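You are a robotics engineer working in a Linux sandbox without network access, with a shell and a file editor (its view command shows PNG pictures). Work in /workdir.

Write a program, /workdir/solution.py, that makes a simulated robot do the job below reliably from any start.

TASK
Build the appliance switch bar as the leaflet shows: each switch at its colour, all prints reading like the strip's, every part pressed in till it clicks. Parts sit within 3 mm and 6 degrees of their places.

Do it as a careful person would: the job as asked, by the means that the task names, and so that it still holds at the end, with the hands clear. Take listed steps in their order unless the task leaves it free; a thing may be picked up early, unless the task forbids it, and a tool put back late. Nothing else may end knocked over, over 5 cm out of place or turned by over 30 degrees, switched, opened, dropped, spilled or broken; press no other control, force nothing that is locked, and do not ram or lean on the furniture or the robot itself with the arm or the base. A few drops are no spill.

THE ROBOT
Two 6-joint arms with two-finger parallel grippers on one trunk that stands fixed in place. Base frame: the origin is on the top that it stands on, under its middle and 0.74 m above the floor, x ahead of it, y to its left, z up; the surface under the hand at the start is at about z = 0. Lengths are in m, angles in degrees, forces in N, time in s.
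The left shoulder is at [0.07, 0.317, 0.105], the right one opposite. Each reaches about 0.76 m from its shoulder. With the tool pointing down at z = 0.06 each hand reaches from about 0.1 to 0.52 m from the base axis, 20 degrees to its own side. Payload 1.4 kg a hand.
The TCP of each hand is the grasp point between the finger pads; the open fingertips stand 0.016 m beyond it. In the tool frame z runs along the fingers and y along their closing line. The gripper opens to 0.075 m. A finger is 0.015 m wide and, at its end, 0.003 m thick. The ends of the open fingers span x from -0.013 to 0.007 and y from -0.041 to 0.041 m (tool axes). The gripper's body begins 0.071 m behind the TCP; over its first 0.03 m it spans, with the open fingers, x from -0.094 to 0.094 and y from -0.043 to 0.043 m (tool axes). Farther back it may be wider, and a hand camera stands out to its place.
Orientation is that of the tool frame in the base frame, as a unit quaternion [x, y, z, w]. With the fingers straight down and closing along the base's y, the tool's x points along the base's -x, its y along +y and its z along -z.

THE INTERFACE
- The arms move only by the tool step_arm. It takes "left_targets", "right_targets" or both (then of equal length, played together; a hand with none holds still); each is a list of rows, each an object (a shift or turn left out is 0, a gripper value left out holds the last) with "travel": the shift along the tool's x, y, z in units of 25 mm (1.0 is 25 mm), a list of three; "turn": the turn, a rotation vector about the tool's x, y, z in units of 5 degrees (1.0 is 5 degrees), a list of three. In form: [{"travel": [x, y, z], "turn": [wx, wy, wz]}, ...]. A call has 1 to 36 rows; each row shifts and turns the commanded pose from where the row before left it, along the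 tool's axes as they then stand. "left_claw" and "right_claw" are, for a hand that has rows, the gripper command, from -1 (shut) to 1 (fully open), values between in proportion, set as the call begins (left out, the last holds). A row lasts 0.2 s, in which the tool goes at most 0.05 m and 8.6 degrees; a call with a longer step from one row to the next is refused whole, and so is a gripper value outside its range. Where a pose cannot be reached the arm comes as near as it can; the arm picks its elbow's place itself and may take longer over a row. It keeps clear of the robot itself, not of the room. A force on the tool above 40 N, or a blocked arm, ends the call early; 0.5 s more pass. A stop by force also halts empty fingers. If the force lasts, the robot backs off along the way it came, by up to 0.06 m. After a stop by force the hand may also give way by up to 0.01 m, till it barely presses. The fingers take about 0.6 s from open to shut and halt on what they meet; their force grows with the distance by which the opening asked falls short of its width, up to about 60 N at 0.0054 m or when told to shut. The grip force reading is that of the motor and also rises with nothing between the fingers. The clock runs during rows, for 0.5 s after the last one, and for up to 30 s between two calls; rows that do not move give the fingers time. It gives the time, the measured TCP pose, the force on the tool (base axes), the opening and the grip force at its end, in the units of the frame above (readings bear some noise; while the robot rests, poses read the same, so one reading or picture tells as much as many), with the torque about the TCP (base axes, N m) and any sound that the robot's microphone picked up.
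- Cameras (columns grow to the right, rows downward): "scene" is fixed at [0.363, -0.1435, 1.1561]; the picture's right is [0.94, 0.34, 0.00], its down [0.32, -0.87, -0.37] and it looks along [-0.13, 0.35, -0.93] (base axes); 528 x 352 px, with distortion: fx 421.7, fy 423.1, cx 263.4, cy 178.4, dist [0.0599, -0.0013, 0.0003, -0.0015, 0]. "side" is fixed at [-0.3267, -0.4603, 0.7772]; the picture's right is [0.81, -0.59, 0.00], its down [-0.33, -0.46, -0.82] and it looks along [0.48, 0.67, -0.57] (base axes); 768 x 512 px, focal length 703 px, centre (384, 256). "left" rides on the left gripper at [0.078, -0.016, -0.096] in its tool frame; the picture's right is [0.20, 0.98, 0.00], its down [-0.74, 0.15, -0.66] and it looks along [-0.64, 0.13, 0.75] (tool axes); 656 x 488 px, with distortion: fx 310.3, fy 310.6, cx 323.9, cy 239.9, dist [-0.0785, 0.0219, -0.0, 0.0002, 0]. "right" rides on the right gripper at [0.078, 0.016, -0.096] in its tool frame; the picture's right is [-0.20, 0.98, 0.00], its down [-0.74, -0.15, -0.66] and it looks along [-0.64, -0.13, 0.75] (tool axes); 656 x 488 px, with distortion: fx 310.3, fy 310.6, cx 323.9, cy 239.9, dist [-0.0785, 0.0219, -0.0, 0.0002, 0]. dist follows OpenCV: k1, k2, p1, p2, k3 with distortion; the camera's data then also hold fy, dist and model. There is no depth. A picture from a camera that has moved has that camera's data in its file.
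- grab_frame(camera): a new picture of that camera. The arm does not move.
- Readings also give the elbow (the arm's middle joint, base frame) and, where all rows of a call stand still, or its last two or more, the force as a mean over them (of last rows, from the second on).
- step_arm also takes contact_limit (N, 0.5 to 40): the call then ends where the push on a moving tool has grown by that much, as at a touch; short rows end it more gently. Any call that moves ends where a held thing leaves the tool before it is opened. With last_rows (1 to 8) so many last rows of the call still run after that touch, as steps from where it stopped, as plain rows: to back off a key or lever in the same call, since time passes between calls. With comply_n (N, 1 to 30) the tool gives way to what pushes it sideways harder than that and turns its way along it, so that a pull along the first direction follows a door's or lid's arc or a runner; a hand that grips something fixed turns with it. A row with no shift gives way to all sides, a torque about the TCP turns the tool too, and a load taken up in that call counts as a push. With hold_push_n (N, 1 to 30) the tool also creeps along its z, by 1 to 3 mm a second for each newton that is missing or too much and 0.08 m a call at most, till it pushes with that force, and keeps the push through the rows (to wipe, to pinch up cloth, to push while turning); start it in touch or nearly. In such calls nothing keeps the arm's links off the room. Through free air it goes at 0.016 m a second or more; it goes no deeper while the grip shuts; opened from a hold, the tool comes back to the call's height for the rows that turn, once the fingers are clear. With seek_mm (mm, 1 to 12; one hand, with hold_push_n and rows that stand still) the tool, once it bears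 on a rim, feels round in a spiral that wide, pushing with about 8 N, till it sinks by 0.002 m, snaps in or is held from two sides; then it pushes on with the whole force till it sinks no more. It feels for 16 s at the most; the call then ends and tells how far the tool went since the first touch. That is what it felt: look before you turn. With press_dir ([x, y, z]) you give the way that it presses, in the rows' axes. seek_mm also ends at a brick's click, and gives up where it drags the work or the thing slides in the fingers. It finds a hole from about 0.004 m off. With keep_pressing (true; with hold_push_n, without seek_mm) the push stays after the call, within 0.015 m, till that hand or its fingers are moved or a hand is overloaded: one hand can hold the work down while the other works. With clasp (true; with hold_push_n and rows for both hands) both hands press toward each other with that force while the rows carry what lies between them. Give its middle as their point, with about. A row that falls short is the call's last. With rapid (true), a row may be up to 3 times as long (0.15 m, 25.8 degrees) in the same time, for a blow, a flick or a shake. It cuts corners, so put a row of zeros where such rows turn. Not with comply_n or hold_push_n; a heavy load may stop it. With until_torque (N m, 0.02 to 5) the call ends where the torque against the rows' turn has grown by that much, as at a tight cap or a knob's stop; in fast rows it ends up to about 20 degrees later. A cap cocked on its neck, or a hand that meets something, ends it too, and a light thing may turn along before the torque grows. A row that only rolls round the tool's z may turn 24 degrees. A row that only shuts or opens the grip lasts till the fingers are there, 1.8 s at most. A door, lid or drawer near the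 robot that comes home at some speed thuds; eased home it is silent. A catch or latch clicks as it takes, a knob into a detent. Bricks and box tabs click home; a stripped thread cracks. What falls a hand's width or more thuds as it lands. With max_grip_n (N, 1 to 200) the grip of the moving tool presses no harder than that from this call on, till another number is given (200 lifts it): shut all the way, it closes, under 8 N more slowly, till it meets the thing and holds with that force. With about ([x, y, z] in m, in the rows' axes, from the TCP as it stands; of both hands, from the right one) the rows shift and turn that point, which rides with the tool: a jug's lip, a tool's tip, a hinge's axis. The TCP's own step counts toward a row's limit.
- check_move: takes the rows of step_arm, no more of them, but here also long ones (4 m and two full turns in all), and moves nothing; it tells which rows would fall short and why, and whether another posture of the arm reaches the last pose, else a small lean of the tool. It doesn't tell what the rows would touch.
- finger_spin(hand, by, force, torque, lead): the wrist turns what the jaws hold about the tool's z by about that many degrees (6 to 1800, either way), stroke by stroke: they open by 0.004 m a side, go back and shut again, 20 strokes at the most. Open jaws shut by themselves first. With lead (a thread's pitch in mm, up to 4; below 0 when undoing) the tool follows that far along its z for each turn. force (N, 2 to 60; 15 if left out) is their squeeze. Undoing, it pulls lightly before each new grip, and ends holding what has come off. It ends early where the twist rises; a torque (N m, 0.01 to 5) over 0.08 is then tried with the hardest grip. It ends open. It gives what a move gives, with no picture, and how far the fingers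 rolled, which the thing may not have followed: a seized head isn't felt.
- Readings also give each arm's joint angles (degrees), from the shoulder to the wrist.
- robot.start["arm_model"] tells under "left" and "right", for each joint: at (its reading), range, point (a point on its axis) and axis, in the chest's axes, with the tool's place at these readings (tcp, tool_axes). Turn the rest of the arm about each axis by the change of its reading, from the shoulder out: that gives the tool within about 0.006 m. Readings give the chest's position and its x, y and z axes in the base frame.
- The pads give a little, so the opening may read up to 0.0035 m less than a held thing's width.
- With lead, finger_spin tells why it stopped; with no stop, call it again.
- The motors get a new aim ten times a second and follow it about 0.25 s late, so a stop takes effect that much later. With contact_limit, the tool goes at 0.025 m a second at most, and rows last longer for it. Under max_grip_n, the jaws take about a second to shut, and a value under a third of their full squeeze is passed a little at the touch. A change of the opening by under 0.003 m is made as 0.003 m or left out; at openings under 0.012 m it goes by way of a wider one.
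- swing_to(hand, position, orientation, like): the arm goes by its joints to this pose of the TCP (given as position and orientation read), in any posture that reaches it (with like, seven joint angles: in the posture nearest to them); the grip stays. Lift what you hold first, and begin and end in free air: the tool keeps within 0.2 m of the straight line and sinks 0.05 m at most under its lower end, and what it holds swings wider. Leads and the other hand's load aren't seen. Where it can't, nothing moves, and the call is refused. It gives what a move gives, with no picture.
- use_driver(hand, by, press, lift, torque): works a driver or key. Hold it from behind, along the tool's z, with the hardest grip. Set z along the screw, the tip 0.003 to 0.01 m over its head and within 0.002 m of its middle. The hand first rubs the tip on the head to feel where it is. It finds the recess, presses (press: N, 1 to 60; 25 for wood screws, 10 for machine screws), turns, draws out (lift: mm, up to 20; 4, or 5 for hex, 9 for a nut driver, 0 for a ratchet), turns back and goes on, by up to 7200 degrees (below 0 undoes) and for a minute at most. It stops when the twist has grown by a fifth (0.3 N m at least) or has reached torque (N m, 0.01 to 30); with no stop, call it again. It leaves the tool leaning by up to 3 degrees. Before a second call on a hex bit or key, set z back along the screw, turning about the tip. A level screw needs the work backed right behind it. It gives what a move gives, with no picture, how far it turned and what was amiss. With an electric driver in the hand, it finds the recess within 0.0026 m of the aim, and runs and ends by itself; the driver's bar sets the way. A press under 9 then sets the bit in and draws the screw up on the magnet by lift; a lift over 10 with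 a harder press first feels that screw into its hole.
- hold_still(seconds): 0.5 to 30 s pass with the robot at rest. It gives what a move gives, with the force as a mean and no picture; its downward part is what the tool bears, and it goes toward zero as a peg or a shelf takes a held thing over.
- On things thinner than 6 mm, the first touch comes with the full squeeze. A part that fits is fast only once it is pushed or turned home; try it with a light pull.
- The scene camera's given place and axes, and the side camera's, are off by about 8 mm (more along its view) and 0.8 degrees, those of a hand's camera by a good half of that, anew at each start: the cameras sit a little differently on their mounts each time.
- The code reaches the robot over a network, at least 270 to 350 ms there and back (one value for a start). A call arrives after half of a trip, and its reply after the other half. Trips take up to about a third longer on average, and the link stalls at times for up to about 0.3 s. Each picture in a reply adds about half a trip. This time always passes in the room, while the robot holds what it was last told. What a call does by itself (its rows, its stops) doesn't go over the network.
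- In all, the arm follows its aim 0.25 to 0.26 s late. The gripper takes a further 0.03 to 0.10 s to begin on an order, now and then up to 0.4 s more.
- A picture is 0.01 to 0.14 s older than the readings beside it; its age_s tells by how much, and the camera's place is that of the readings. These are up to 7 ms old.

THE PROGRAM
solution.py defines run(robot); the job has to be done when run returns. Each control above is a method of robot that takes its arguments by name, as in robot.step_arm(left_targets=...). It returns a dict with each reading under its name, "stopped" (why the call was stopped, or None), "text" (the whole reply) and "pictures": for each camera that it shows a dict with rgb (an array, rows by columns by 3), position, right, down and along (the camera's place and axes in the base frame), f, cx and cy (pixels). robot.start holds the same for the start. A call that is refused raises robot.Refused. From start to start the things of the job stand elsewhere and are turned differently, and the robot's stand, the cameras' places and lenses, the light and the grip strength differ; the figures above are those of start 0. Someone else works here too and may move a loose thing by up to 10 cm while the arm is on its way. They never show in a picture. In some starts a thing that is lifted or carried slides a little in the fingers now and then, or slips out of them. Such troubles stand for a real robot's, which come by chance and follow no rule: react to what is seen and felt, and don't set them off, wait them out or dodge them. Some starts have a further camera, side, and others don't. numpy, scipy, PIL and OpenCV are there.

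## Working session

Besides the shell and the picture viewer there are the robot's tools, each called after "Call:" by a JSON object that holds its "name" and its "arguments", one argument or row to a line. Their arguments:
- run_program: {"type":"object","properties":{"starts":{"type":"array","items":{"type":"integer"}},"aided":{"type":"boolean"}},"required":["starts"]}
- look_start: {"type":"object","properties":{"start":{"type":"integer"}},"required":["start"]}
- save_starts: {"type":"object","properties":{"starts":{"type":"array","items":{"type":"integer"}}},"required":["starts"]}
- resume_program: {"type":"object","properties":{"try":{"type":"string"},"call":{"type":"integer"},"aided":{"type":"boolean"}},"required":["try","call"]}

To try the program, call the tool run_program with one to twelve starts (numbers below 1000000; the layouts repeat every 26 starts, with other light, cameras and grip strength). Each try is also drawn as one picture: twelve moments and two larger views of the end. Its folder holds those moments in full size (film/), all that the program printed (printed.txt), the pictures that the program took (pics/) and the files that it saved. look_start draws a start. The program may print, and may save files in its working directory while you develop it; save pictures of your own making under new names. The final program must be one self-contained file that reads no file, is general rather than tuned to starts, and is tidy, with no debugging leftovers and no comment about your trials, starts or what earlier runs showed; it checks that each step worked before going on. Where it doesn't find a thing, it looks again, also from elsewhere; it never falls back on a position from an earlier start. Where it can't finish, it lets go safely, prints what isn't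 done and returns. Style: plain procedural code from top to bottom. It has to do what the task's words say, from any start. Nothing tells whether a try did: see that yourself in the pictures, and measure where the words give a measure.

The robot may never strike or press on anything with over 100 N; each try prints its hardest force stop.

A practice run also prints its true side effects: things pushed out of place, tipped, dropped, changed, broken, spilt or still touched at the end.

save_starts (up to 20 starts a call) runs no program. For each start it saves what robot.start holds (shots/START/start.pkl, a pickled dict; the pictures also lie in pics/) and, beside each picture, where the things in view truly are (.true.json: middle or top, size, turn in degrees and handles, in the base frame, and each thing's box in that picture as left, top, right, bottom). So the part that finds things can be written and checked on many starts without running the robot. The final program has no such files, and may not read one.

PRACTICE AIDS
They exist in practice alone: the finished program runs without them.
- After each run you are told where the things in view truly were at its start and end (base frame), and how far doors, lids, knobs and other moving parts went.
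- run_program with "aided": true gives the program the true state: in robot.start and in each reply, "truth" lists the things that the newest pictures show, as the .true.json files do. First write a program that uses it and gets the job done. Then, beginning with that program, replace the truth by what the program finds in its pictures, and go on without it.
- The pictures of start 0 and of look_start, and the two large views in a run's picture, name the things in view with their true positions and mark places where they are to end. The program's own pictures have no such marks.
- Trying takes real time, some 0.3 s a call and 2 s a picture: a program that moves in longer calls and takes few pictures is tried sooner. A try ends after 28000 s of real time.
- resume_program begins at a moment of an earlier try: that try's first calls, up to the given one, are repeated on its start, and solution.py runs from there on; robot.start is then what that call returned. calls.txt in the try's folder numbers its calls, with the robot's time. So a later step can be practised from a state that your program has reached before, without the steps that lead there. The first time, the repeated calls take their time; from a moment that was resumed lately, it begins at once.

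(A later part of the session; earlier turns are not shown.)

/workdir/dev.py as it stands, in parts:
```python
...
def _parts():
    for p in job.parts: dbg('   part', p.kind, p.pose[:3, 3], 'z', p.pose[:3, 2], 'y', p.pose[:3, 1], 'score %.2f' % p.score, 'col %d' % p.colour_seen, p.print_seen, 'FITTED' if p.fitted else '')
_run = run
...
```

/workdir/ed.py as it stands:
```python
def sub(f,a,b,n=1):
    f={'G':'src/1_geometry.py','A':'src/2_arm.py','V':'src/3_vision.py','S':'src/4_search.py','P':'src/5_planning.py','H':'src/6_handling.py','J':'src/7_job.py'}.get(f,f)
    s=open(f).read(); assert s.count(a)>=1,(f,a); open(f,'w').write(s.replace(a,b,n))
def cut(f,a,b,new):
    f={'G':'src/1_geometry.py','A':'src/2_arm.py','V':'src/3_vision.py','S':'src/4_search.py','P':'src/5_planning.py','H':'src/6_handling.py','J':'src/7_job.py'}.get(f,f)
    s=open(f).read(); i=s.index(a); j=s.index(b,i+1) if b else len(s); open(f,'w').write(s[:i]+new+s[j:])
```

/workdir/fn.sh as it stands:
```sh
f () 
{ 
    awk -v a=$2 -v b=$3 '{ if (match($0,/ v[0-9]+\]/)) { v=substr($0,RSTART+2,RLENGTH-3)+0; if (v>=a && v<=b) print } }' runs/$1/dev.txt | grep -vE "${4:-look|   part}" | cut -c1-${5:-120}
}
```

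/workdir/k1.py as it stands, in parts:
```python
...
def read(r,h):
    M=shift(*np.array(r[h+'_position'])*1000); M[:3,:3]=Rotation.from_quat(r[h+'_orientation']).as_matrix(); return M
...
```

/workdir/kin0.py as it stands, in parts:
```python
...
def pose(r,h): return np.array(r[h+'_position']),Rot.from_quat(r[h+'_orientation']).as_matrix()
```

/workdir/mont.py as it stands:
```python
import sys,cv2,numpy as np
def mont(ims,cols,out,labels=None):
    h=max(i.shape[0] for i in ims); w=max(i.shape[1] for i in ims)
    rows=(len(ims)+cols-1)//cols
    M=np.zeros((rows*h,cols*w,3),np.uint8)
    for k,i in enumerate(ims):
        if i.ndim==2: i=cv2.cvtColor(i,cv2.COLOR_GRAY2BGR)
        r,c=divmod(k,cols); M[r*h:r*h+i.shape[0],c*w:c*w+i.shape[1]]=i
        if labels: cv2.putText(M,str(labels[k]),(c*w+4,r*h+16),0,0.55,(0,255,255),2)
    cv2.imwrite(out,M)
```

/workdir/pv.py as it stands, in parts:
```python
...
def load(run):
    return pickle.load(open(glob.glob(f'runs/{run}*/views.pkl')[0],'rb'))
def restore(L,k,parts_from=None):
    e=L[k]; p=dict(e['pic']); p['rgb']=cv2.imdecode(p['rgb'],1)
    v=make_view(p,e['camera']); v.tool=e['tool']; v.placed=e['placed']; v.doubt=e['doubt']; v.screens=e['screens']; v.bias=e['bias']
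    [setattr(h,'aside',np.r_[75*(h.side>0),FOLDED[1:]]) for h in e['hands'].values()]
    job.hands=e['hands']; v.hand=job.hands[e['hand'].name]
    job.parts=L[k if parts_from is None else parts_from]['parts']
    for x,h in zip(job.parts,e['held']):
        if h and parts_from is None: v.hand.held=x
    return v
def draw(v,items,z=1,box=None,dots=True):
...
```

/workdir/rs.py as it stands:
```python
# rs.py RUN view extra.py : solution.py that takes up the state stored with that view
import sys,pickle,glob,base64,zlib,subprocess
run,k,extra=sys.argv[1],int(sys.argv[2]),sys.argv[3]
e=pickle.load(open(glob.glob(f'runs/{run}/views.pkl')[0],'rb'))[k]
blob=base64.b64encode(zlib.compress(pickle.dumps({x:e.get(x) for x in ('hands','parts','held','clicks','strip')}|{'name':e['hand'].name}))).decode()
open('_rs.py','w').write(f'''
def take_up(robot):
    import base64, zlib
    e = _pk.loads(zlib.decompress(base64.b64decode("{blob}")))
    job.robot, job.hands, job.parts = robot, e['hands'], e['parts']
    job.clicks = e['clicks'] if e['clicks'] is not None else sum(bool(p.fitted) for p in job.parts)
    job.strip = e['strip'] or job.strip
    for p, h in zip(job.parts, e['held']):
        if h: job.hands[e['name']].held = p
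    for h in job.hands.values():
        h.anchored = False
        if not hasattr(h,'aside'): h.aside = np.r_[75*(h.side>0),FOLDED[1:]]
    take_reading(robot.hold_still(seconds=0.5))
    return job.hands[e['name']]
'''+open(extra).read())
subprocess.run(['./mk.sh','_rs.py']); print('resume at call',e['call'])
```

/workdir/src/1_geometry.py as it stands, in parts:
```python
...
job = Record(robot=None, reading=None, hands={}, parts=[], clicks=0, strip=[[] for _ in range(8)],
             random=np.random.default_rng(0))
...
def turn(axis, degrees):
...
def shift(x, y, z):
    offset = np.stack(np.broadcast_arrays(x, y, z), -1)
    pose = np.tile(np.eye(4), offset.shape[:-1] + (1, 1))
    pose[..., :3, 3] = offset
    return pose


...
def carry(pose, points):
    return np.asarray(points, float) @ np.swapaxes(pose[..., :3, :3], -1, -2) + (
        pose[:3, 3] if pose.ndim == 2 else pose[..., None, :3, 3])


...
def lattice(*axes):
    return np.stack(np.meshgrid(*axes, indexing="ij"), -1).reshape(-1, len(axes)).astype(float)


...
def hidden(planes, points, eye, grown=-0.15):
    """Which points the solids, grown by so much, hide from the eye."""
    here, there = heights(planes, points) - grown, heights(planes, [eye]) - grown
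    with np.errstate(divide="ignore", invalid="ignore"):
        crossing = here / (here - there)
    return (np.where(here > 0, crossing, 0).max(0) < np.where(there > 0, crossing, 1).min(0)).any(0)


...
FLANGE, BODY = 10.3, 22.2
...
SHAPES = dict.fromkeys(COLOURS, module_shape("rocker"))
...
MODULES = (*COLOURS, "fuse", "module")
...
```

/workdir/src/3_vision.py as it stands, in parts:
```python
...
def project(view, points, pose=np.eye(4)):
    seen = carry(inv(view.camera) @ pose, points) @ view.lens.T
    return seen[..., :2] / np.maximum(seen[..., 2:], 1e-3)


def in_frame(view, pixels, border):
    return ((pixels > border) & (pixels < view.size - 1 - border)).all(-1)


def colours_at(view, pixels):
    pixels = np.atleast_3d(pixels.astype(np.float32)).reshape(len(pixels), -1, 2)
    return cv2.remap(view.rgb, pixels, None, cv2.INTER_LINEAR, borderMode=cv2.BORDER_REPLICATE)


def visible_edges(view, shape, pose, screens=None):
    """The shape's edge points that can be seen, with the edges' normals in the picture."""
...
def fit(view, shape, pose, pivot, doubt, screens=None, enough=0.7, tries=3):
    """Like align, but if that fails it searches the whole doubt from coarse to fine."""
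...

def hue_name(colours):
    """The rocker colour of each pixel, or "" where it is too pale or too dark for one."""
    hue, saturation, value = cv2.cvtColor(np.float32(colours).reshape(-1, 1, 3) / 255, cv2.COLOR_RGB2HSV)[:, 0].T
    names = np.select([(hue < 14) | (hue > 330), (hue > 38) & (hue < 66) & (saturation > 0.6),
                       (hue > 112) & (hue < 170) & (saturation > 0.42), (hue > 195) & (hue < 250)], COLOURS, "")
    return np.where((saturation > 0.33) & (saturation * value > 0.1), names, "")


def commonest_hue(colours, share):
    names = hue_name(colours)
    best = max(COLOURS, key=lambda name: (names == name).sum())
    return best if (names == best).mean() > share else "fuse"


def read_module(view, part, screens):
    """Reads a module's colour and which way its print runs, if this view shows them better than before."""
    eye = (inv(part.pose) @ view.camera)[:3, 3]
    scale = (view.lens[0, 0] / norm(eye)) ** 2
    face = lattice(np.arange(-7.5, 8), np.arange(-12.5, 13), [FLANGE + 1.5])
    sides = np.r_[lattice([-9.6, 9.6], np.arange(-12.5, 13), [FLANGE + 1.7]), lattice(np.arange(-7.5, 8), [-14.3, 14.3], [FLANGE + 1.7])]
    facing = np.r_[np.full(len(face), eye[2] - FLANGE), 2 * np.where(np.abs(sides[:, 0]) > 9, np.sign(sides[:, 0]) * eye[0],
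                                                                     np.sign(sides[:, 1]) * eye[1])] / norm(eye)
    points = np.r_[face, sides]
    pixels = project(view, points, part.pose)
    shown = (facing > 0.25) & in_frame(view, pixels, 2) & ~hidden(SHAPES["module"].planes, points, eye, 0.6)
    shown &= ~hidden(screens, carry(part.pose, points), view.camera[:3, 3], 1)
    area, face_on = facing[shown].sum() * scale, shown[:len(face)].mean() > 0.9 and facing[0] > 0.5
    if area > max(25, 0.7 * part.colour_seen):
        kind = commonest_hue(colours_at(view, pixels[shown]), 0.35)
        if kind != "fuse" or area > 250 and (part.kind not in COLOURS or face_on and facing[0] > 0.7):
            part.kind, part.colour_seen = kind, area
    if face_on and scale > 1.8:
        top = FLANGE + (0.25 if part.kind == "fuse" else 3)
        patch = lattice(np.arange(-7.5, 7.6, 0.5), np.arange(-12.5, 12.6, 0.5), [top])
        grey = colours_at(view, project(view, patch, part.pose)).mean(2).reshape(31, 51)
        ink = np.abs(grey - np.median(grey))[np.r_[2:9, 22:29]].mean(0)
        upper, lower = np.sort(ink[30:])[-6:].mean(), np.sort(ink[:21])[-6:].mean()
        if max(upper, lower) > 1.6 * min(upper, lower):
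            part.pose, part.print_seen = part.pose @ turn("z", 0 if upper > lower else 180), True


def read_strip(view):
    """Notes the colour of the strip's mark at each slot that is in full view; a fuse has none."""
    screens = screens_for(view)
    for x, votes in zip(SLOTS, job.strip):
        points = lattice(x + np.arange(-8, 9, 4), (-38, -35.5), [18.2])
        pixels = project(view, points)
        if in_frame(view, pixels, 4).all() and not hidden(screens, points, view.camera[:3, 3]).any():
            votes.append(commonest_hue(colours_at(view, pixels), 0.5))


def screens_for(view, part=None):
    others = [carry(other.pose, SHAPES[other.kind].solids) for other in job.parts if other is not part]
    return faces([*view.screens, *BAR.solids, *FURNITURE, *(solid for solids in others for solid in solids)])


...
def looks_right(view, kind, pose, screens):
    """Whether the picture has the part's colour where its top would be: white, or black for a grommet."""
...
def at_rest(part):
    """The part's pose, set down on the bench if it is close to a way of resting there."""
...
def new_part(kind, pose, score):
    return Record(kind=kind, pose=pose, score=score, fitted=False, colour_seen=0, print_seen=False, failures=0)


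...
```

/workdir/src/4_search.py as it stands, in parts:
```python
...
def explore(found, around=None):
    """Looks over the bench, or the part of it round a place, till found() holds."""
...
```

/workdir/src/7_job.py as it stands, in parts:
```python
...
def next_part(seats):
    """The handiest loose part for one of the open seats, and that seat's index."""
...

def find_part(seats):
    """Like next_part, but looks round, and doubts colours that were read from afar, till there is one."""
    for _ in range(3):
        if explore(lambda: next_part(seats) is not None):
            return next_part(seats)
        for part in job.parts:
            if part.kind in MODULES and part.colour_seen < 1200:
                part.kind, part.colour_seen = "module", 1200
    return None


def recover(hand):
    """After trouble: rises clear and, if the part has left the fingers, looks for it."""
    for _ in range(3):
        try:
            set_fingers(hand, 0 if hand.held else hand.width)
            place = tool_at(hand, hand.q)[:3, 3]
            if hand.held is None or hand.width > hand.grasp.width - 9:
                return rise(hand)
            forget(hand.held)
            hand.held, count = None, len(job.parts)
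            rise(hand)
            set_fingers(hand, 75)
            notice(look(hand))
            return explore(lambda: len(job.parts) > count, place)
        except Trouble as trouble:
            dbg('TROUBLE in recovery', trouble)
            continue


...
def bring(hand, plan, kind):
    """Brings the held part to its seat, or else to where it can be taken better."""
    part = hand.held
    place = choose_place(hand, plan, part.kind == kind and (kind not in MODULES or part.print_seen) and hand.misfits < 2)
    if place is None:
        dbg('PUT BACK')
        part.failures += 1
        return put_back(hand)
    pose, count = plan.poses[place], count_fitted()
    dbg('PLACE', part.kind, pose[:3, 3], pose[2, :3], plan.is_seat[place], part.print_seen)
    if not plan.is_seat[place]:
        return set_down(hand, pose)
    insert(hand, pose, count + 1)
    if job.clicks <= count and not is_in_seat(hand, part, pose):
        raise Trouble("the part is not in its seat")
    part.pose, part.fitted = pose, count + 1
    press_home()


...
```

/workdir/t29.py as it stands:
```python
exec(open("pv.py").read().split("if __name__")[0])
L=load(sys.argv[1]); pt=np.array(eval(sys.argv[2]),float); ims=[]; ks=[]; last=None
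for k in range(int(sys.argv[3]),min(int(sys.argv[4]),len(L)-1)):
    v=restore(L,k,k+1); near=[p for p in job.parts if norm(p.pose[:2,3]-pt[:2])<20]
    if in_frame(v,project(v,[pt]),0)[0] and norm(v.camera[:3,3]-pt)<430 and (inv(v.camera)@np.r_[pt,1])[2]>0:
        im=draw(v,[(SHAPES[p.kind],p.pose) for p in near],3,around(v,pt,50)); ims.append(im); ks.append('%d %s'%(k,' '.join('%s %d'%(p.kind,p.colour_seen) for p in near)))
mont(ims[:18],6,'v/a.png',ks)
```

View /workdir/v/a.png

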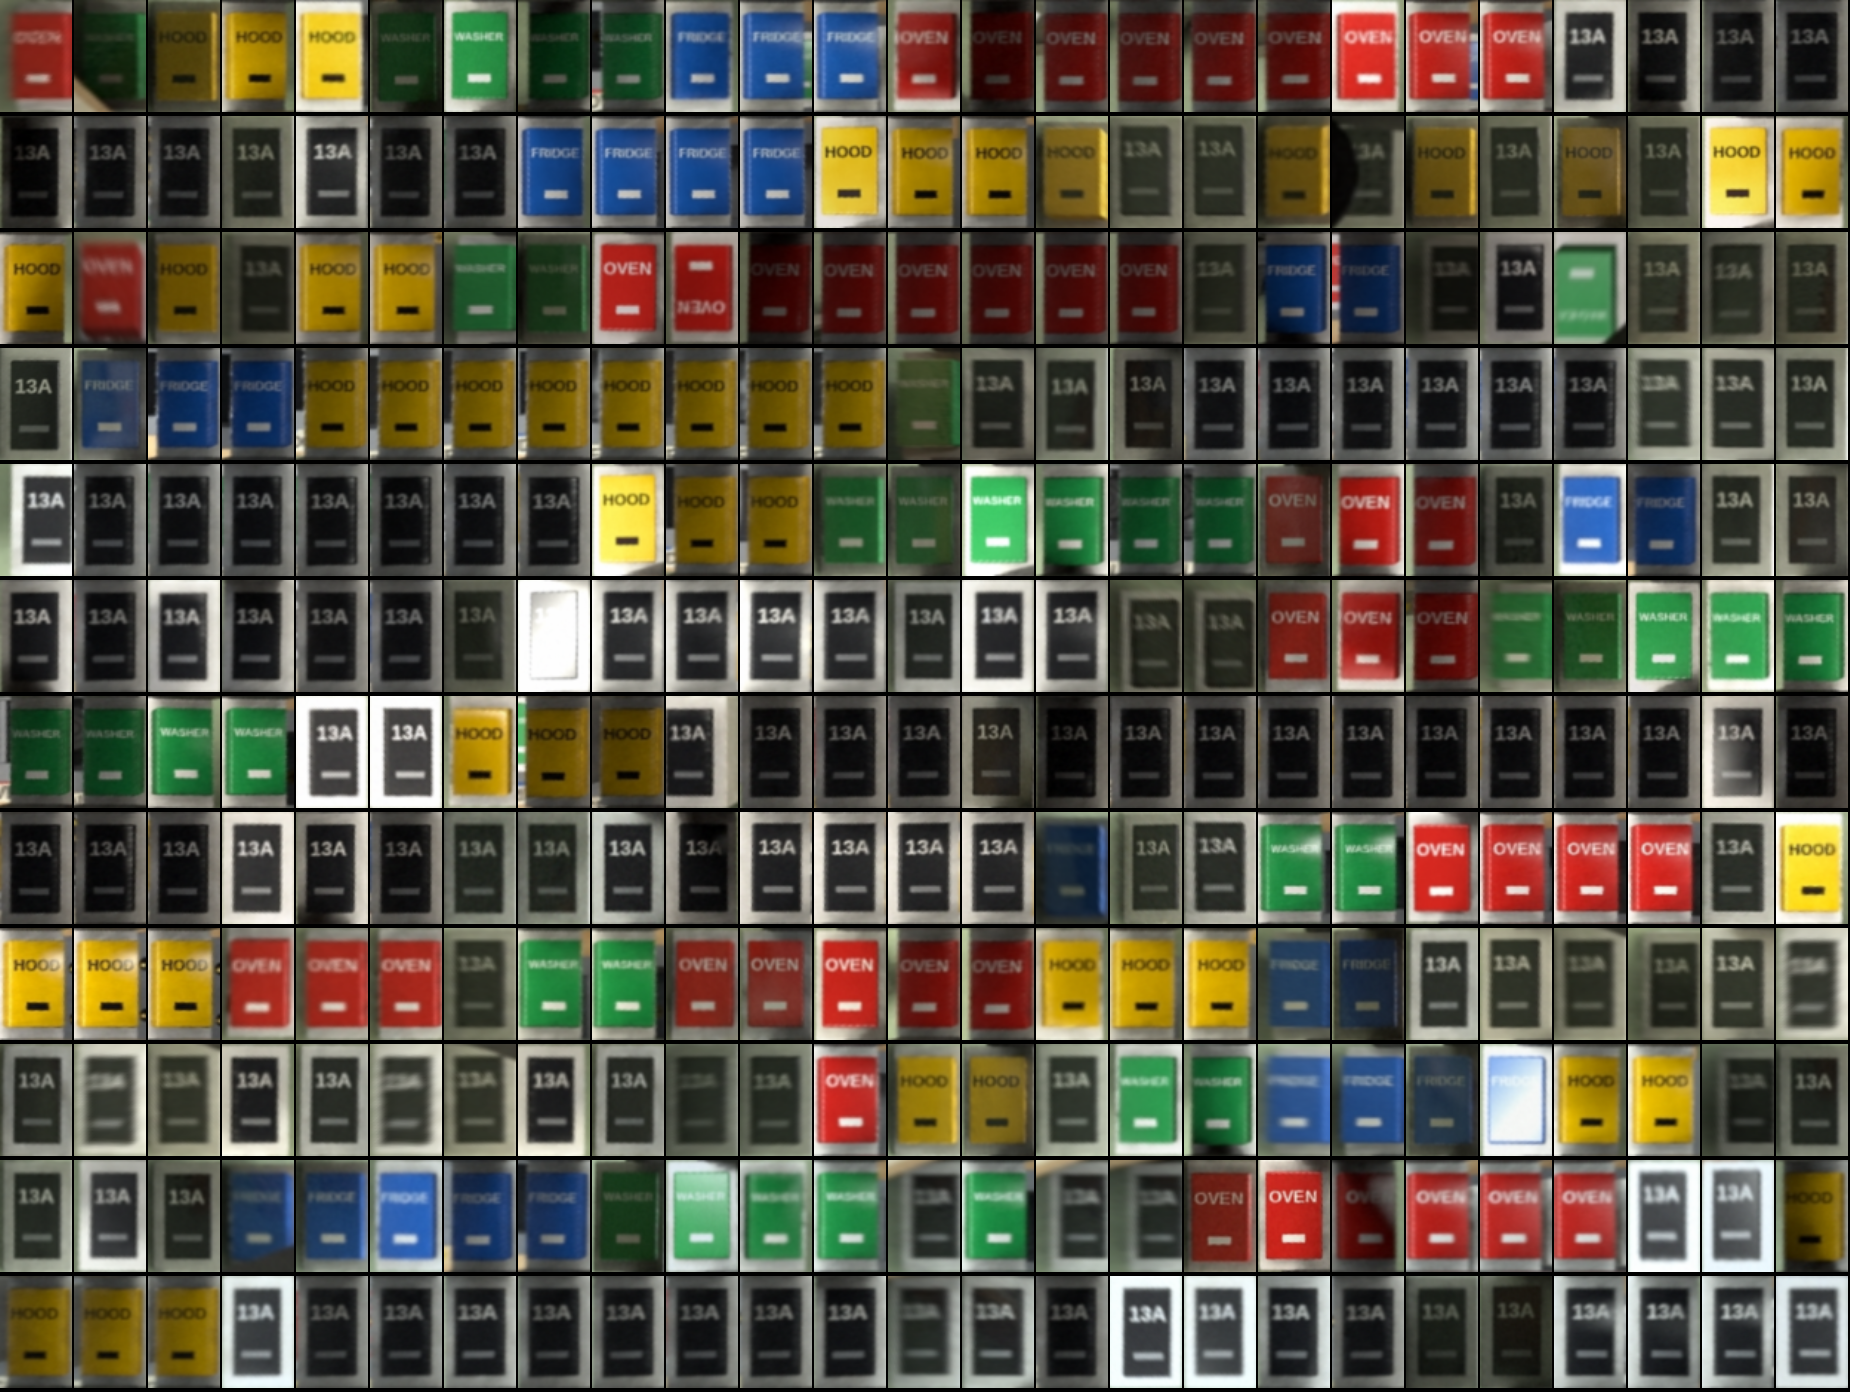

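```bash
cd /workdir; cat > t31.py <<'E'
import pickle,numpy as np,cv2,sys
F=pickle.load(open('faces.pkl','rb'))
X,Y=np.meshgrid(np.arange(-12,12.1,0.5),np.arange(-18.5,18.6,0.5),indexing='ij')
for kind in ('red','yellow','green','blue','fuse'):
    G=[f['rgb'].mean(2) for f in F if f['kind']==kind and f['facing']>0.7 and f['scale']>3 and f['seen']]
    m=np.median([(g-np.median(g[10:39,12:63]))/np.ptp(g[10:39,12:63]) for g in G],0)
    print(kind,len(G)); print(' y',[(float(Y[0,j]),int(100*m[19:30,j].mean())) for j in range(75) if abs(m[19:30,j].mean())>0.12 and abs(Y[0,j])<13])
    print(' text',(100*m[6:43:2,47:53].mean(1)).astype(int)); print(' bar',(100*m[6:43:2,21:24].mean(1)).astype(int))
def crisp(g):
    g=np.float32(g); return cv2.GaussianBlur(g,(0,0),1)-cv2.GaussianBlur(g,(1,0),0,sigmaY=5)
def template(fuse):
    x,y=np.abs(X[12:37,15:60]),Y[12:37,15:60]
    return crisp(0.6*(x<5.8)*(abs(y-6.5)<2.3)+0.8*(x<4.8)*(abs(y+7.7)<0.8) if fuse else 0.45*(abs(y-6.4)<1.7)+1.0*(x<3.6)*(abs(y+7.2)<1.3))
R=[]
for f in F:
    if f['kind']=='module': continue
    g=crisp(f['rgb'].mean(2)[9:40,11:64]*(-1 if f['kind']=='yellow' else 1)); t=template(f['kind']=='fuse')
    a,b=(cv2.matchTemplate(g,np.ascontiguousarray(tt),cv2.TM_CCOEFF_NORMED).max() for tt in (t,t[:,::-1]))
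    R.append((a,b,f))
for kind in ('red','yellow','green','blue','fuse'):
  for lo,hi in ((0,1.5),(1.5,3),(3,99)):
    d=np.array([(a,a-b) for a,b,f in R if f['kind']==kind and lo<=f['scale']<hi and f['facing']>0.45])
    if len(d): print(kind,lo,len(d),np.percentile(d[:,0],(2,10,50)).round(2),np.percentile(d[:,1],(2,10,50)).round(2))
R.sort(key=lambda r:r[0]-r[1])
W=20; im=np.zeros((5*150,W*92,3),np.uint8)
for n,(a,b,f) in enumerate(R[:100]):
    p=cv2.resize(np.clip(255*(f['rgb']/255).transpose(1,0,2)[::-1,:,::-1]**.7,0,255).astype(np.uint8),(72,112))
    im[n//W*150:n//W*150+112,n%W*92:n%W*92+72]=p
    cv2.putText(im,'%.2f %.2f'%(a,b),(n%W*92,n//W*150+126),0,.42,(255,255,255),1); cv2.putText(im,'%s %.1f %.1f'%(f['kind'][:2],f['facing'],f['scale']),(n%W*92,n//W*150+142),0,.42,(255,255,255),1)
cv2.imwrite('v/a.png',im)
E
python t31.py
```

```text
red 61
 y [(-9.5, 13), (-9.0, 48), (-8.5, 75), (-8.0, 81), (-7.5, 79), (-7.0, 72), (-6.5, 52), (-6.0, 18), (4.0, 12), (4.5, 28), (5.0, 33), (5.5, 34), (6.0, 40), (6.5, 37), (7.0, 33), (7.5, 33), (8.0, 24)]
 text [22 34 26 19 38 25 34 33 33 33 50 30 21 30 53 40 58 32 18]
 bar [18  2  0  0  1 44 70 76 76 77 78 80 77 29  1  0  1  3 13]
yellow 67
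 y [(-9.0, -19), (-8.5, -57), (-8.0, -73), (-7.5, -72), (-7.0, -66), (-6.5, -49), (-6.0, -12), (4.5, -13), (5.0, -22), (5.5, -18), (6.0, -14), (6.5, -15), (7.0, -19), (7.5, -24), (8.0, -15)]
 text [ 19 -15 -23 -14 -28 -25 -21 -10 -28 -26 -23  -7 -22 -20 -24  -2 -18   7
  27]
 bar [ 25   8   5   4   4 -15 -61 -71 -71 -70 -71 -70 -68 -25   1   1   0   0
   2]
green 49
 y [(-9.0, 32), (-8.5, 69), (-8.0, 82), (-7.5, 82), (-7.0, 80), (-6.5, 63), (-6.0, 28), (5.0, 19), (5.5, 34), (6.0, 39), (6.5, 38), (7.0, 33), (7.5, 21)]
 text [22 27 39 37 31 31 30 24 34 32 31 31 39 38 29 43 41 29 16]
 bar [24  6  1  0  0 31 71 84 82 81 81 81 79 41  2 -3 -3 -2  0]
blue 40
 y [(-9.0, 45), (-8.5, 69), (-8.0, 77), (-7.5, 76), (-7.0, 71), (-6.5, 51), (-6.0, 14), (4.5, 14), (5.0, 29), (5.5, 34), (6.0, 33), (6.5, 33), (7.0, 32), (7.5, 18)]
 text [17 23 18 14 25 26 29 28 30 26 29 34 28 31 36 43 29 20 19]
 bar [15  2  0 -1  0 29 66 73 74 75 75 75 74 30  3  3  7 13 16]
fuse 126
 y [(-8.5, 32), (-8.0, 46), (-7.5, 48), (-7.0, 42), (-6.5, 23), (4.0, 15), (4.5, 44), (5.0, 56), (5.5, 54), (6.0, 48), (6.5, 43), (7.0, 38), (7.5, 39), (8.0, 43), (8.5, 33)]
 text [73 15  4 27 61 21 21 32 56 52 31 63 57 67 35 11 14 29 93]
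 bar [67 12  0  9 35 41 43 44 44 46 46 47 48 42 13  8 11 31 96]
red 0 11 [0.68 0.69 0.72] [0.45 0.48 0.51]
red 1.5 7 [0.7  0.7  0.72] [0.46 0.46 0.51]
red 3 75 [0.59 0.66 0.7 ] [0.43 0.46 0.51]
yellow 0 5 [0.63 0.64 0.66] [0.45 0.47 0.51]
yellow 1.5 8 [0.17 0.53 0.73] [-0.48  0.19  0.57]
yellow 3 78 [0.68 0.7  0.74] [0.49 0.53 0.6 ]
green 0 3 [0.26 0.34 0.75] [0.15 0.23 0.62]
green 1.5 3 [0.75 0.75 0.78] [0.64 0.64 0.67]
green 3 61 [0.72 0.76 0.78] [0.53 0.61 0.67]
blue 1.5 8 [0.69 0.72 0.77] [0.49 0.52 0.55]
blue 3 49 [0.21 0.76 0.81] [-0.2   0.49  0.58]
fuse 0 90 [0.19 0.25 0.34] [-0.18  0.01  0.11]
fuse 1.5 61 [0.21 0.29 0.37] [-0.01  0.08  0.12]
fuse 3 179 [0.25 0.29 0.34] [0.02 0.05 0.14]
```

View /workdir/v/a.png

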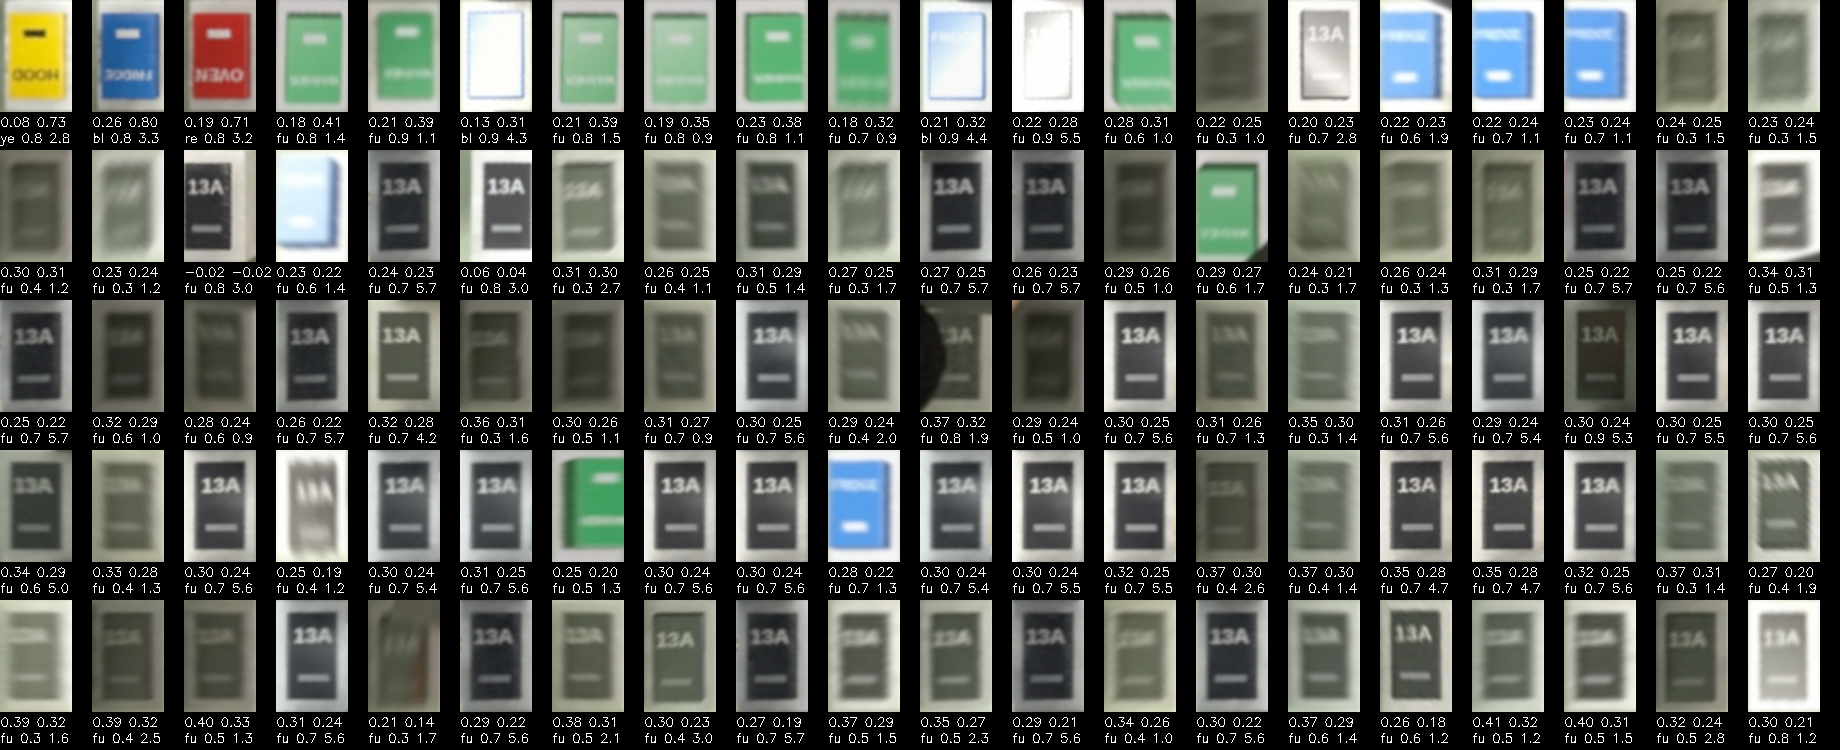

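```bash
cd /workdir; python - <<'E'
from ed import *
sub('t31.py','cv2.GaussianBlur(g,(1,0),0,sigmaY=5)','cv2.GaussianBlur(g,(0,1),7)')
sub('t31.py',"0.6*(x<5.8)*(abs(y-6.5)<2.3)+0.8*(x<4.8)*(abs(y+7.7)<0.8) if fuse else 0.45*(abs(y-6.4)<1.7)+1.0*(x<3.6)*(abs(y+7.2)<1.3)","(x<5.8)*(abs(y-6.4)<2.3)+(x<4.8)*(abs(y+7.5)<0.9)*1.0 if fuse else 0.4*(abs(y-6.3)<1.7)+1.0*(x<3.6)*(abs(y+7.6)<1.4)")
sub('t31.py',"X[12:37,15:60]),Y[12:37,15:60]","X[13:36,15:60]),Y[13:36,15:60]")
s=open('t31.py').read(); i=s.index("for kind in ('red'"); j=s.index('def crisp'); open('t31.py','w').write(s[:i]+s[j:])
E
python t31.py
```

```text
red 0 11 [0.9  0.91 0.92] [0.21 0.21 0.23]
red 1.5 7 [0.89 0.9  0.91] [0.23 0.23 0.23]
red 3 75 [0.88 0.9  0.92] [0.18 0.22 0.25]
yellow 0 5 [0.89 0.89 0.89] [0.16 0.17 0.2 ]
yellow 1.5 8 [0.67 0.83 0.92] [-0.25  0.07  0.25]
yellow 3 78 [0.89 0.91 0.94] [0.25 0.28 0.31]
green 0 3 [0.87 0.88 0.94] [0.17 0.18 0.22]
green 1.5 3 [0.93 0.93 0.94] [0.21 0.22 0.22]
green 3 61 [0.93 0.94 0.95] [0.2  0.21 0.23]
blue 1.5 8 [0.91 0.92 0.95] [0.21 0.21 0.23]
blue 3 49 [0.44 0.93 0.95] [-0.21  0.19  0.23]
fuse 0 90 [0.65 0.8  0.88] [-0.08  0.02  0.2 ]
fuse 1.5 61 [0.79 0.86 0.9 ] [0.07 0.2  0.29]
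fuse 3 179 [0.85 0.87 0.89] [0.22 0.26 0.28]
```

View /workdir/v/a.png

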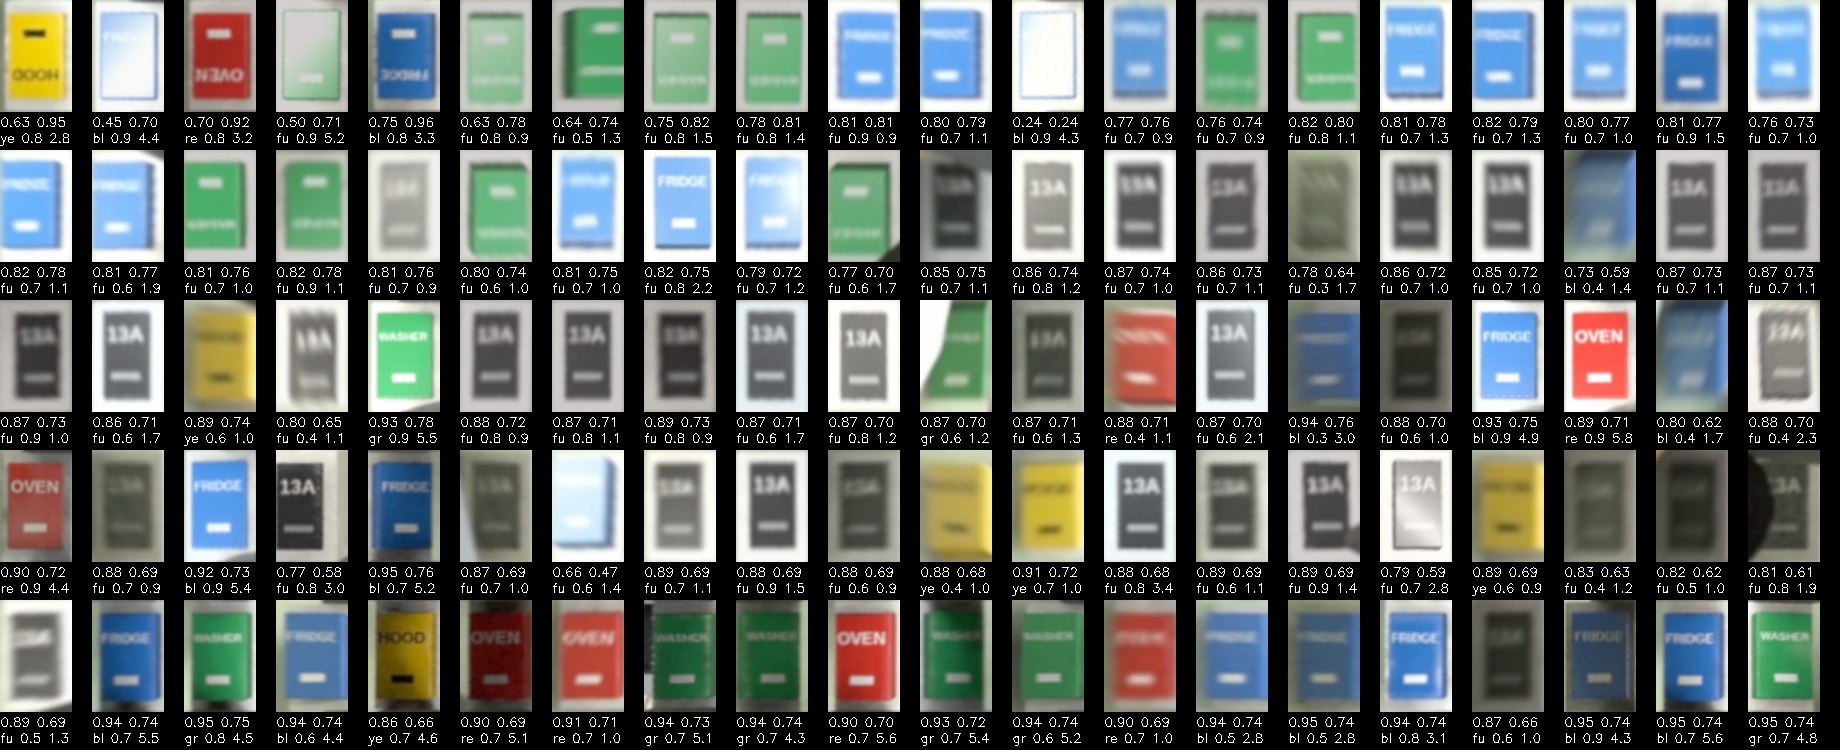

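```bash
cd /workdir; python - <<'E'
from ed import *
cut('V','def read_module(','def read_strip(','''def read_print(view, pose, kind):
    """1 where the module's print (a word over a bar) is upright, -1 where it is upside down, 0 where it is not legible."""
    patch = lattice(np.arange(-7.5, 7.6, 0.5), np.arange(-13, 13.1, 0.5), [FLANGE + (0.25 if kind == "fuse" else 3)])
    grey = colours_at(view, project(view, patch, pose)).mean(2).reshape(31, 53) * (-1 if kind == "yellow" else 1)
    x, y = np.abs(patch[:, 0]).reshape(31, 53)[4:-4, 4:-4], patch[:, 1].reshape(31, 53)[4:-4, 4:-4]
    if kind == "fuse":
        ink = 1.0 * (x < 5.8) * (np.abs(y - 6.4) < 2.3) + (x < 4.8) * (np.abs(y + 7.5) < 0.9)
    else:
        ink = 0.4 * (np.abs(y - 6.3) < 1.7) + (x < 3.6) * (np.abs(y + 7.6) < 1.4)
    grey, *prints = (cv2.GaussianBlur(one, (0, 0), 1) - cv2.GaussianBlur(one, (0, 1), 7)
                     for one in map(np.float32, (grey, ink, ink[:, ::-1])))
    upright, reverse = (cv2.matchTemplate(grey, one, cv2.TM_CCOEFF_NORMED).max() for one in prints)
    return np.sign(upright - reverse) * (max(upright, reverse) > 0.82 and abs(upright - reverse) > 0.1)


def read_module(view, part, screens):
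    """Reads a module's colour and which way its print runs. Glare hides colours, so the lack of one counts for little."""
    eye = (inv(part.pose) @ view.camera)[:3, 3]
    face = lattice(np.arange(-7.5, 8), np.arange(-12.5, 13), [FLANGE + 1.5])
    rim = np.r_[lattice([-9.6, 9.6], np.arange(-12.5, 13), [FLANGE + 1.7]), lattice(np.arange(-7.5, 8), [-14.3, 14.3], [FLANGE + 1.7])]
    outward = np.where(np.abs(rim[:, 0]) > 9, np.sign(rim[:, 0]) * eye[0], np.sign(rim[:, 1]) * eye[1])
    points, facing = np.r_[face, rim], np.r_[np.full(len(face), eye[2] - FLANGE), 2 * outward] / norm(eye)
    pixels = project(view, points, part.pose)
    shown = (facing > 0.25) & in_frame(view, pixels, 2) & ~hidden(SHAPES["module"].planes, points, eye, 0.6)
    shown &= ~hidden(screens, carry(part.pose, points), view.camera[:3, 3], 1)
    area = facing[shown].sum() * (view.lens[0, 0] / norm(eye)) ** 2
    if area < 25:
        return
    kind = commonest_hue(colours_at(view, pixels[shown]), 0.35)
    way = read_print(view, part.pose, kind) if shown[:len(face)].mean() > 0.85 and area > 150 else 0
    evidence = LEGIBLE if way else min(area, 600) if kind != "fuse" else 25 * (area > 250)
    if evidence > 0.7 * part.evidence:
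        part.kind, part.evidence = kind, evidence
    if way < 0:
        part.pose = part.pose @ turn("z", 180)


''')
sub('V','colour_seen=0, print_seen=False,','evidence=0,')
sub('V','''def hue_name(colours):''','''LEGIBLE = 1000  # the evidence for a module's kind once its print has been read


def hue_name(colours):''')
cut('J','def find_part(','def recover(','''def find_part(seats):
    """Like next_part, but looks round, and doubts first the unsure colours and then all, till there is one."""
    for doubted in (LEGIBLE - 1, LEGIBLE, 0):
        if explore(lambda: next_part(seats) is not None):
            return next_part(seats)
        for part in job.parts:
            if part.kind in MODULES and not part.fitted and part.evidence <= doubted:
                part.kind, part.evidence = "module", LEGIBLE - 1
    return None


''')
sub('J','(kind not in MODULES or part.print_seen)','(kind not in MODULES or part.evidence == LEGIBLE)')
sub('J','plan.is_seat[place], part.print_seen)','plan.is_seat[place], part.evidence)')
sub('dev.py',"'col %d' % p.colour_seen, p.print_seen,","'ev %d' % p.evidence,")
sub('pv.py',"    for x,h in zip(job.parts,e['held']):","    for x in job.parts:\n        if not hasattr(x,'evidence'): x.evidence=1000 if x.print_seen else 0\n    for x,h in zip(job.parts,e['held']):")
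sub('rs.py',"    for p, h in zip(","    for x in job.parts:\n        if not hasattr(x,'evidence'): x.evidence=1000 if x.print_seen else 0\n    for p, h in zip(")
sub('t29.py','colour_seen','evidence')
E
. ./fn.sh; f 020_start5 84 95 "   part|arrive|grip|down|line|push|enter" 150 | head -24;  f 020_start18 50 60 "   part|arrive|grip|down|line|push|enter" 150 | head -40; f 020_start20 18 24 "   part|arrive|grip|down|line|push|enter" 150 | head -24
```

```text
[411 717s v84] look left at [-30.9  79.4  73.3] q [-29.  10. 104.  50. -10. -36.] placed bias [ 0.6  0.2 -0.1  0.   0.   0.1]
[411 717s v84]   refit True 0.73 module [-0.1 -0.8 -2.7  1.9  0.2  1.2]
[417 725s v85] look left at [-32.4  81.3  45.3] q [-29.  13. 108.  45. -11. -38.] placed bias [ 1.  -0.5 -0.  -0.1  0.2  0.1]
[417 725s v85]   hold 0.61 0.76 n 126 w 37.1 [ 0.5 -0.4 -0.4  0.8 -1.8  0.1]
[417 725s v85] PLACE module [-340.   -40.    12.3] [1.  0.  0.1] False False
[420 731s v86] look left at [-335.5  -37.    72. ] q [ 34.  -6. 121.  66. -21. -94.] doubt [0.9 0.9 1.  0.4 0.4 0.3] bias [ 0.  0. -0.  0.  0.  0.]
[420 731s v86]   hold 0.43 0.66 n 140 w 37.1 [-0.1  0.   0.4 -0.7 -1.9 -0. ]
[423 738s v86] PICK module at [-338.1  -40.7   12.2] left cost 0 from [ 0.7 -0.   0.7] x [ 0.7  0.  -0.7]
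[426 744s v87] look left at [-360.8  -61.2   65.7] q [ 77.  19. 115.  74.  33. -44.] doubt [1.  1.  1.  0.4 0.4 0.3] bias [ 0.  0.  0.  0.  0. -0.]
[426 744s v87]   refit True 0.90 fuse [-0.9 -0.1 -1.9 -2.3 -0.  -0.1]
[426 744s v87] PICK module at [408.6 141.8  11.4] right cost 1 from [ 0.9 -0.   0.4] x [-0.4  0.   0.9]
[431 754s v88] look right at [418.6 136.8  72.9] q [ -3.  16.  97.  60. -18. -77.] placed bias [ 0.4 -0.4  0.4  0.1 -0.2 -0.1]
[431 754s v88]   refit None 0.77 module [-0.  0.  0.  0.  0.  0.]
[431 754s v88] TROUBLE the part is out of sight
[433 758s v88] PICK module at [408.6 141.8  11.4] right cost 1 from [ 0.9 -0.   0.4] x [-0.4  0.   0.9]
[436 767s v89] look right at [423.  136.9  71.5] q [ -4.  16.  98.  59. -18. -77.] placed bias [ 0.8 -0.2 -0.1  0.1 -0.1 -0. ]
[436 767s v89]   refit None 0.77 module [-0.  0.  0.  0.  0.  0.]
[436 767s v89] TROUBLE the part is out of sight
[438 771s v89] PICK module at [408.6 141.8  11.4] right cost 1 from [ 0.9 -0.   0.4] x [-0.4  0.   0.9]
[441 779s v90] look right at [422.3 137.9  73. ] q [ -4.  16.  97.  59. -17. -77.] placed bias [ 0.5 -0.1  0.6  0.  -0.  -0.1]
[441 779s v90]   refit None 0.77 module [-0.  0.  0.  0.  0.  0.]
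[441 779s v90] TROUBLE the part is out of sight
[443 782s v90] PICK module at [408.6 141.8  11.4] right cost 1 from [ 0.9 -0.   0.4] x [-0.4  0.   0.9]
[446 793s v91] look right at [421.9 137.1  72.2] q [ -4.  16.  97.  59. -17. -77.] placed bias [ 0.6  0.1  0.4  0.   0.  -0. ]
[280 477s v50] look left at [235.1  12.9  66. ] q [-68.  19. 113.  56. -43.  79.] placed bias [-0.1 -0.2 -0.1 -0.1 -0.1  0.1]
[280 477s v50]   refit True 0.91 red [-0.2  0.1 -0.5 -0.4 -0.3  0. ]
[285 484s v51] look left at [225.5  26.9  41.9] q [-65.  20. 118.  47. -43.  83.] placed bias [ 0.4 -0.5  0.3  0.1 -0.1 -0. ]
[285 484s v51]   hold 0.87 0.87 n 162 w 36.8 [ 0.   0.1 -1.2  0.3  0.2 -0.2]
[285 484s v51] PLACE red [260.    0.   22.2] [0. 0. 1.] False False
[288 490s v52] look left at [263.  -27.3  81.4] q [-65.   3. 114.  51. -41. -72.] placed bias [ 0.1 -0.3  0.  -0.1  0.1 -0.1]
[288 490s v52]   hold 0.74 0.74 n 163 w 36.8 [-0.1  0.   0.  -0.1  0.2  0.1]
[289 490s v52]   REPLY step_arm stopped in row 4 (left hand): the held thing left the tool; the commanded pose is now the measured one | ['stopped in 
[289 493s v52] TROUBLE the arm was stopped: stopped in row 4 (left hand): the held thing left the tool; the commanded pose is now the measured one
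[294 498s v53] look left at [263.4 -35.3 103.9] q [-66.   2. 110.  57. -41. -74.] placed bias [ 0.2 -0.9 -0.1 -0.2  0.2 -0.2]
[297 503s v54] look left at [ 222.1 -102.8  165.7] q [-63. -16. 109.  67. -14. -32.] placed bias [ 0.2 -0.5 -0.7 -0.1  0.2  0.1]
[297 503s v54] PICK red at [279.2 -70.7  11.7] right cost 1 from [ 0.7 -0.   0.7] x [-0.7  0.   0.7]
[302 513s v55] look right at [267.9 -96.   70.9] q [ 80.  26.  86.  79.  35. 109.] doubt [14.7 15.7 11.7  2.7  1.8  3.4] bias [-0. -0. -0. -0.  0. -0.
[302 513s v55]   refit True 0.78 red [ -6.   13.   13.3   4.    0.3 178. ]
[302 513s v55] PICK red at [261.6 -77.7   6.9] left cost 1 from [-0.7 -0.   0.7] x [0.7 0.  0.7]
[307 524s v56] look left at [ 249.7 -101.4   65.1] q [-71. -13. 132.  38. -25. -41.] placed bias [ 0.4 -0.2 -0.1  0.  -0.   0.1]
[307 524s v56]   refit False 0.78 red [ 0. -0.  0.  0.  0. -0.]
[307 524s v56] PICK red at [281.2 -67.6  10.4] right cost 1 from [ 0.7 -0.   0.7] x [-0.7  0.   0.7]
[312 534s v57] look right at [269.6 -94.2  70. ] q [ 80.  25.  89.  76.  36. 107.] doubt [14.5 15.7 11.9  2.6  1.8  3.4] bias [-0. -0. -0.  0.  0.  0.
[312 534s v57]   refit True 0.77 red [ -6.   13.6  14.4   4.7   1.6 177.9]
[312 534s v57] PICK red at [262.7 -75.8   5.6] left cost 1 from [-0.7 -0.   0.7] x [0.7 0.  0.7]
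[317 544s v58] look left at [ 253.4 -100.7   64. ] q [-72. -12. 132.  38. -26. -43.] placed bias [ 0.4 -0.2 -0.3 -0.   0.   0.1]
[317 544s v58]   refit False 0.77 red [ 0. -0.  0. -0. -0.  0.]
[317 544s v58] PICK red at [281.  -67.7  10.6] right cost 1 from [ 0.7 -0.   0.7] x [-0.7  0.   0.7]
[322 555s v59] look right at [270.5 -92.   68.5] q [ 80.  24.  90.  76.  36. 107.] doubt [14.5 15.7 11.9  2.6  1.8  3.4] bias [ 0.  0.  0.  0.  0. -0.
[322 555s v59]   refit True 0.75 red [-6.2 13.1 14.  -1.1  3.1 -1.8]
[322 555s v59] PICK red at [263.2 -75.7   5.6] left cost 1 from [ 0.7 -0.   0.7] x [-0.7  0.   0.7]
[327 566s v60] look left at [ 252.3 -100.7   61.4] q [-71. -12. 132.  37. -26. -42.] placed bias [ 0.3 -0.3 -0.2  0.  -0.   0.1]
[327 566s v60]   refit False 0.75 red [0. 0. 0. 0. 0. 0.]
[327 566s v60] PICK red at [281.1 -67.5  10.6] right cost 1 from [ 0.7 -0.   0.7] x [-0.7  0.   0.7]
[74 118s v18] look left at [60.5 -2.2 52.5] q [-12.  -7. 127.  51.  -2. -13.] placed bias [ 0.2 -0.5  0.   0.1  0.   0. ]
[74 118s v18]   hold 0.69 0.77 n 45 w 24.2 [ 0. -0. -0. -0. -0. -0.]
[79 124s v18]   REPLY step_arm None | ['heard: snap'] ['heard']
[80 126s v18]   FITTED grommet 1 of 1
[82 130s v18] NOGRASP grommet [ 58.7 -68.1   7.4] 2
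[82 130s v18] NOGRASP grommet [ 58.7 -68.1   7.4] 3
[85 136s v19] look left at [ 60.6 -68.7  74. ] q [-32. -21. 133.  66.   0.  57.] placed bias [ 0.1 -0.1 -0.1 -0.1  0.   0.1]
[85 136s v19]   refit True 0.79 grommet [ 0.3  0.3  0.4 -0.2  0.  -0. ]
[86 139s v19]    drag [-0.5 -1.   1.5] [0.0, -0.9, 3.7]
[87 140s v19]    drag [-0.6 -1.1  1.1] [-0.6, -1.4, 13.0]
[88 143s v19]    drag [ 15.3 -42.5  -6. ] [1.4, -0.6, 0.0]
[89 146s v19]    drag [ 14.1 -43.4  45.8] [-1.6, -0.8, -1.7]
[91 147s v20] look left at [  74.8 -111.6   75.9] q [-45. -28. 136.  69.   0.  44.] placed bias [ 0.4  0.3 -0.2  0.1 -0.1 -0.1]
[91 147s v20] PICK grommet at [ 59.5 -77.6   7.5] left cost 0.0 from [-0.3 -0.   1. ] x [-1.   0.  -0.3]
[94 154s v21] look left at [ 62.4 -84.8  72.8] q [-21. -35. 140.  60.  -9. -37.] placed bias [-0.1  0.3  0.4 -0.1 -0.1 -0.2]
[94 154s v21]   refit False 0.56 grommet [ 0.  0.  0. -0.  0.  0.]
[97 156s v22] look left at [ 65.7 -80.6 154.3] q [-13. -19. 113.  84.   0. -30.] placed bias [-0.3 -0.2 -0.1  0.1  0.2 -0.2]
[97 156s v22] PICK grommet at [ 59.  -78.3   7.3] left cost 0.0 from [-0.1 -0.   1. ] x [-1.   0.  -0.1]
[100 160s v23] look left at [ 58.9 -81.2  70.4] q [-15. -27. 137.  61.  -4. -32.] placed bias [-0.3 -0.6 -0.   0.  -0.2  0.1]
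[100 160s v23]   refit False 0.68 grommet [ 0.  0.  0. -0.  0. -0.]
[103 162s v24] look left at [ 66.3 -80.5 153.9] q [-13. -19. 114.  83.   0. -30.] placed bias [-0.3  0.2 -0.   0.1  0.2 -0.1]
[103 162s v24] PICK grommet at [ 58.9 -78.3   7.3] left cost 0.0 from [-0.1 -0.   1. ] x [-1.   0.  -0.1]
```

```bash
cd /workdir; cat > t32.py <<'E'
exec(open("pv.py").read().split("if __name__")[0])
ims=[]
for run,k in (('020_start5',88),('020_start20',21),('020_start20',23),('020_start20',19)):
    L=load(run); v=restore(L,k); p=min([p for p in job.parts if not p.fitted],key=lambda p:norm(p.pose[:3,3]-v.tool[:3,3]))
    sc=screens_for(v,p); sh=SHAPES[p.kind]
    print(run,k,len(visible_edges(v,sh,p.pose,sc)[0]),len(visible_edges(v,sh,p.pose)[0]),'eye',v.camera[:3,3])
    r=fit(v,sh,at_rest(p),shift(*p.pose[:3,3]),np.hypot((2.5,2.5,1,1,1,4),v.doubt),sc,0.68,2); print(r.score,looks_right(v,p.kind,r.pose,sc))
    ims.append(draw(v,[(sh,r.pose)]))
mont(ims,2,'v/a.png',range(4))
E
python t32.py
```

```text
020_start5 88 31 135 eye [516.22  95.56 140.11]
1.0 True
020_start20 21 81 81 eye [ 102.78 -170.33  138.89]
0.345679012345679 True
020_start20 23 81 81 eye [  97.57 -156.48  148.87]
0.30864197530864196 True
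020_start20 19 80 80 eye [-11.11 -86.38 162.59]
0.6375 False
```

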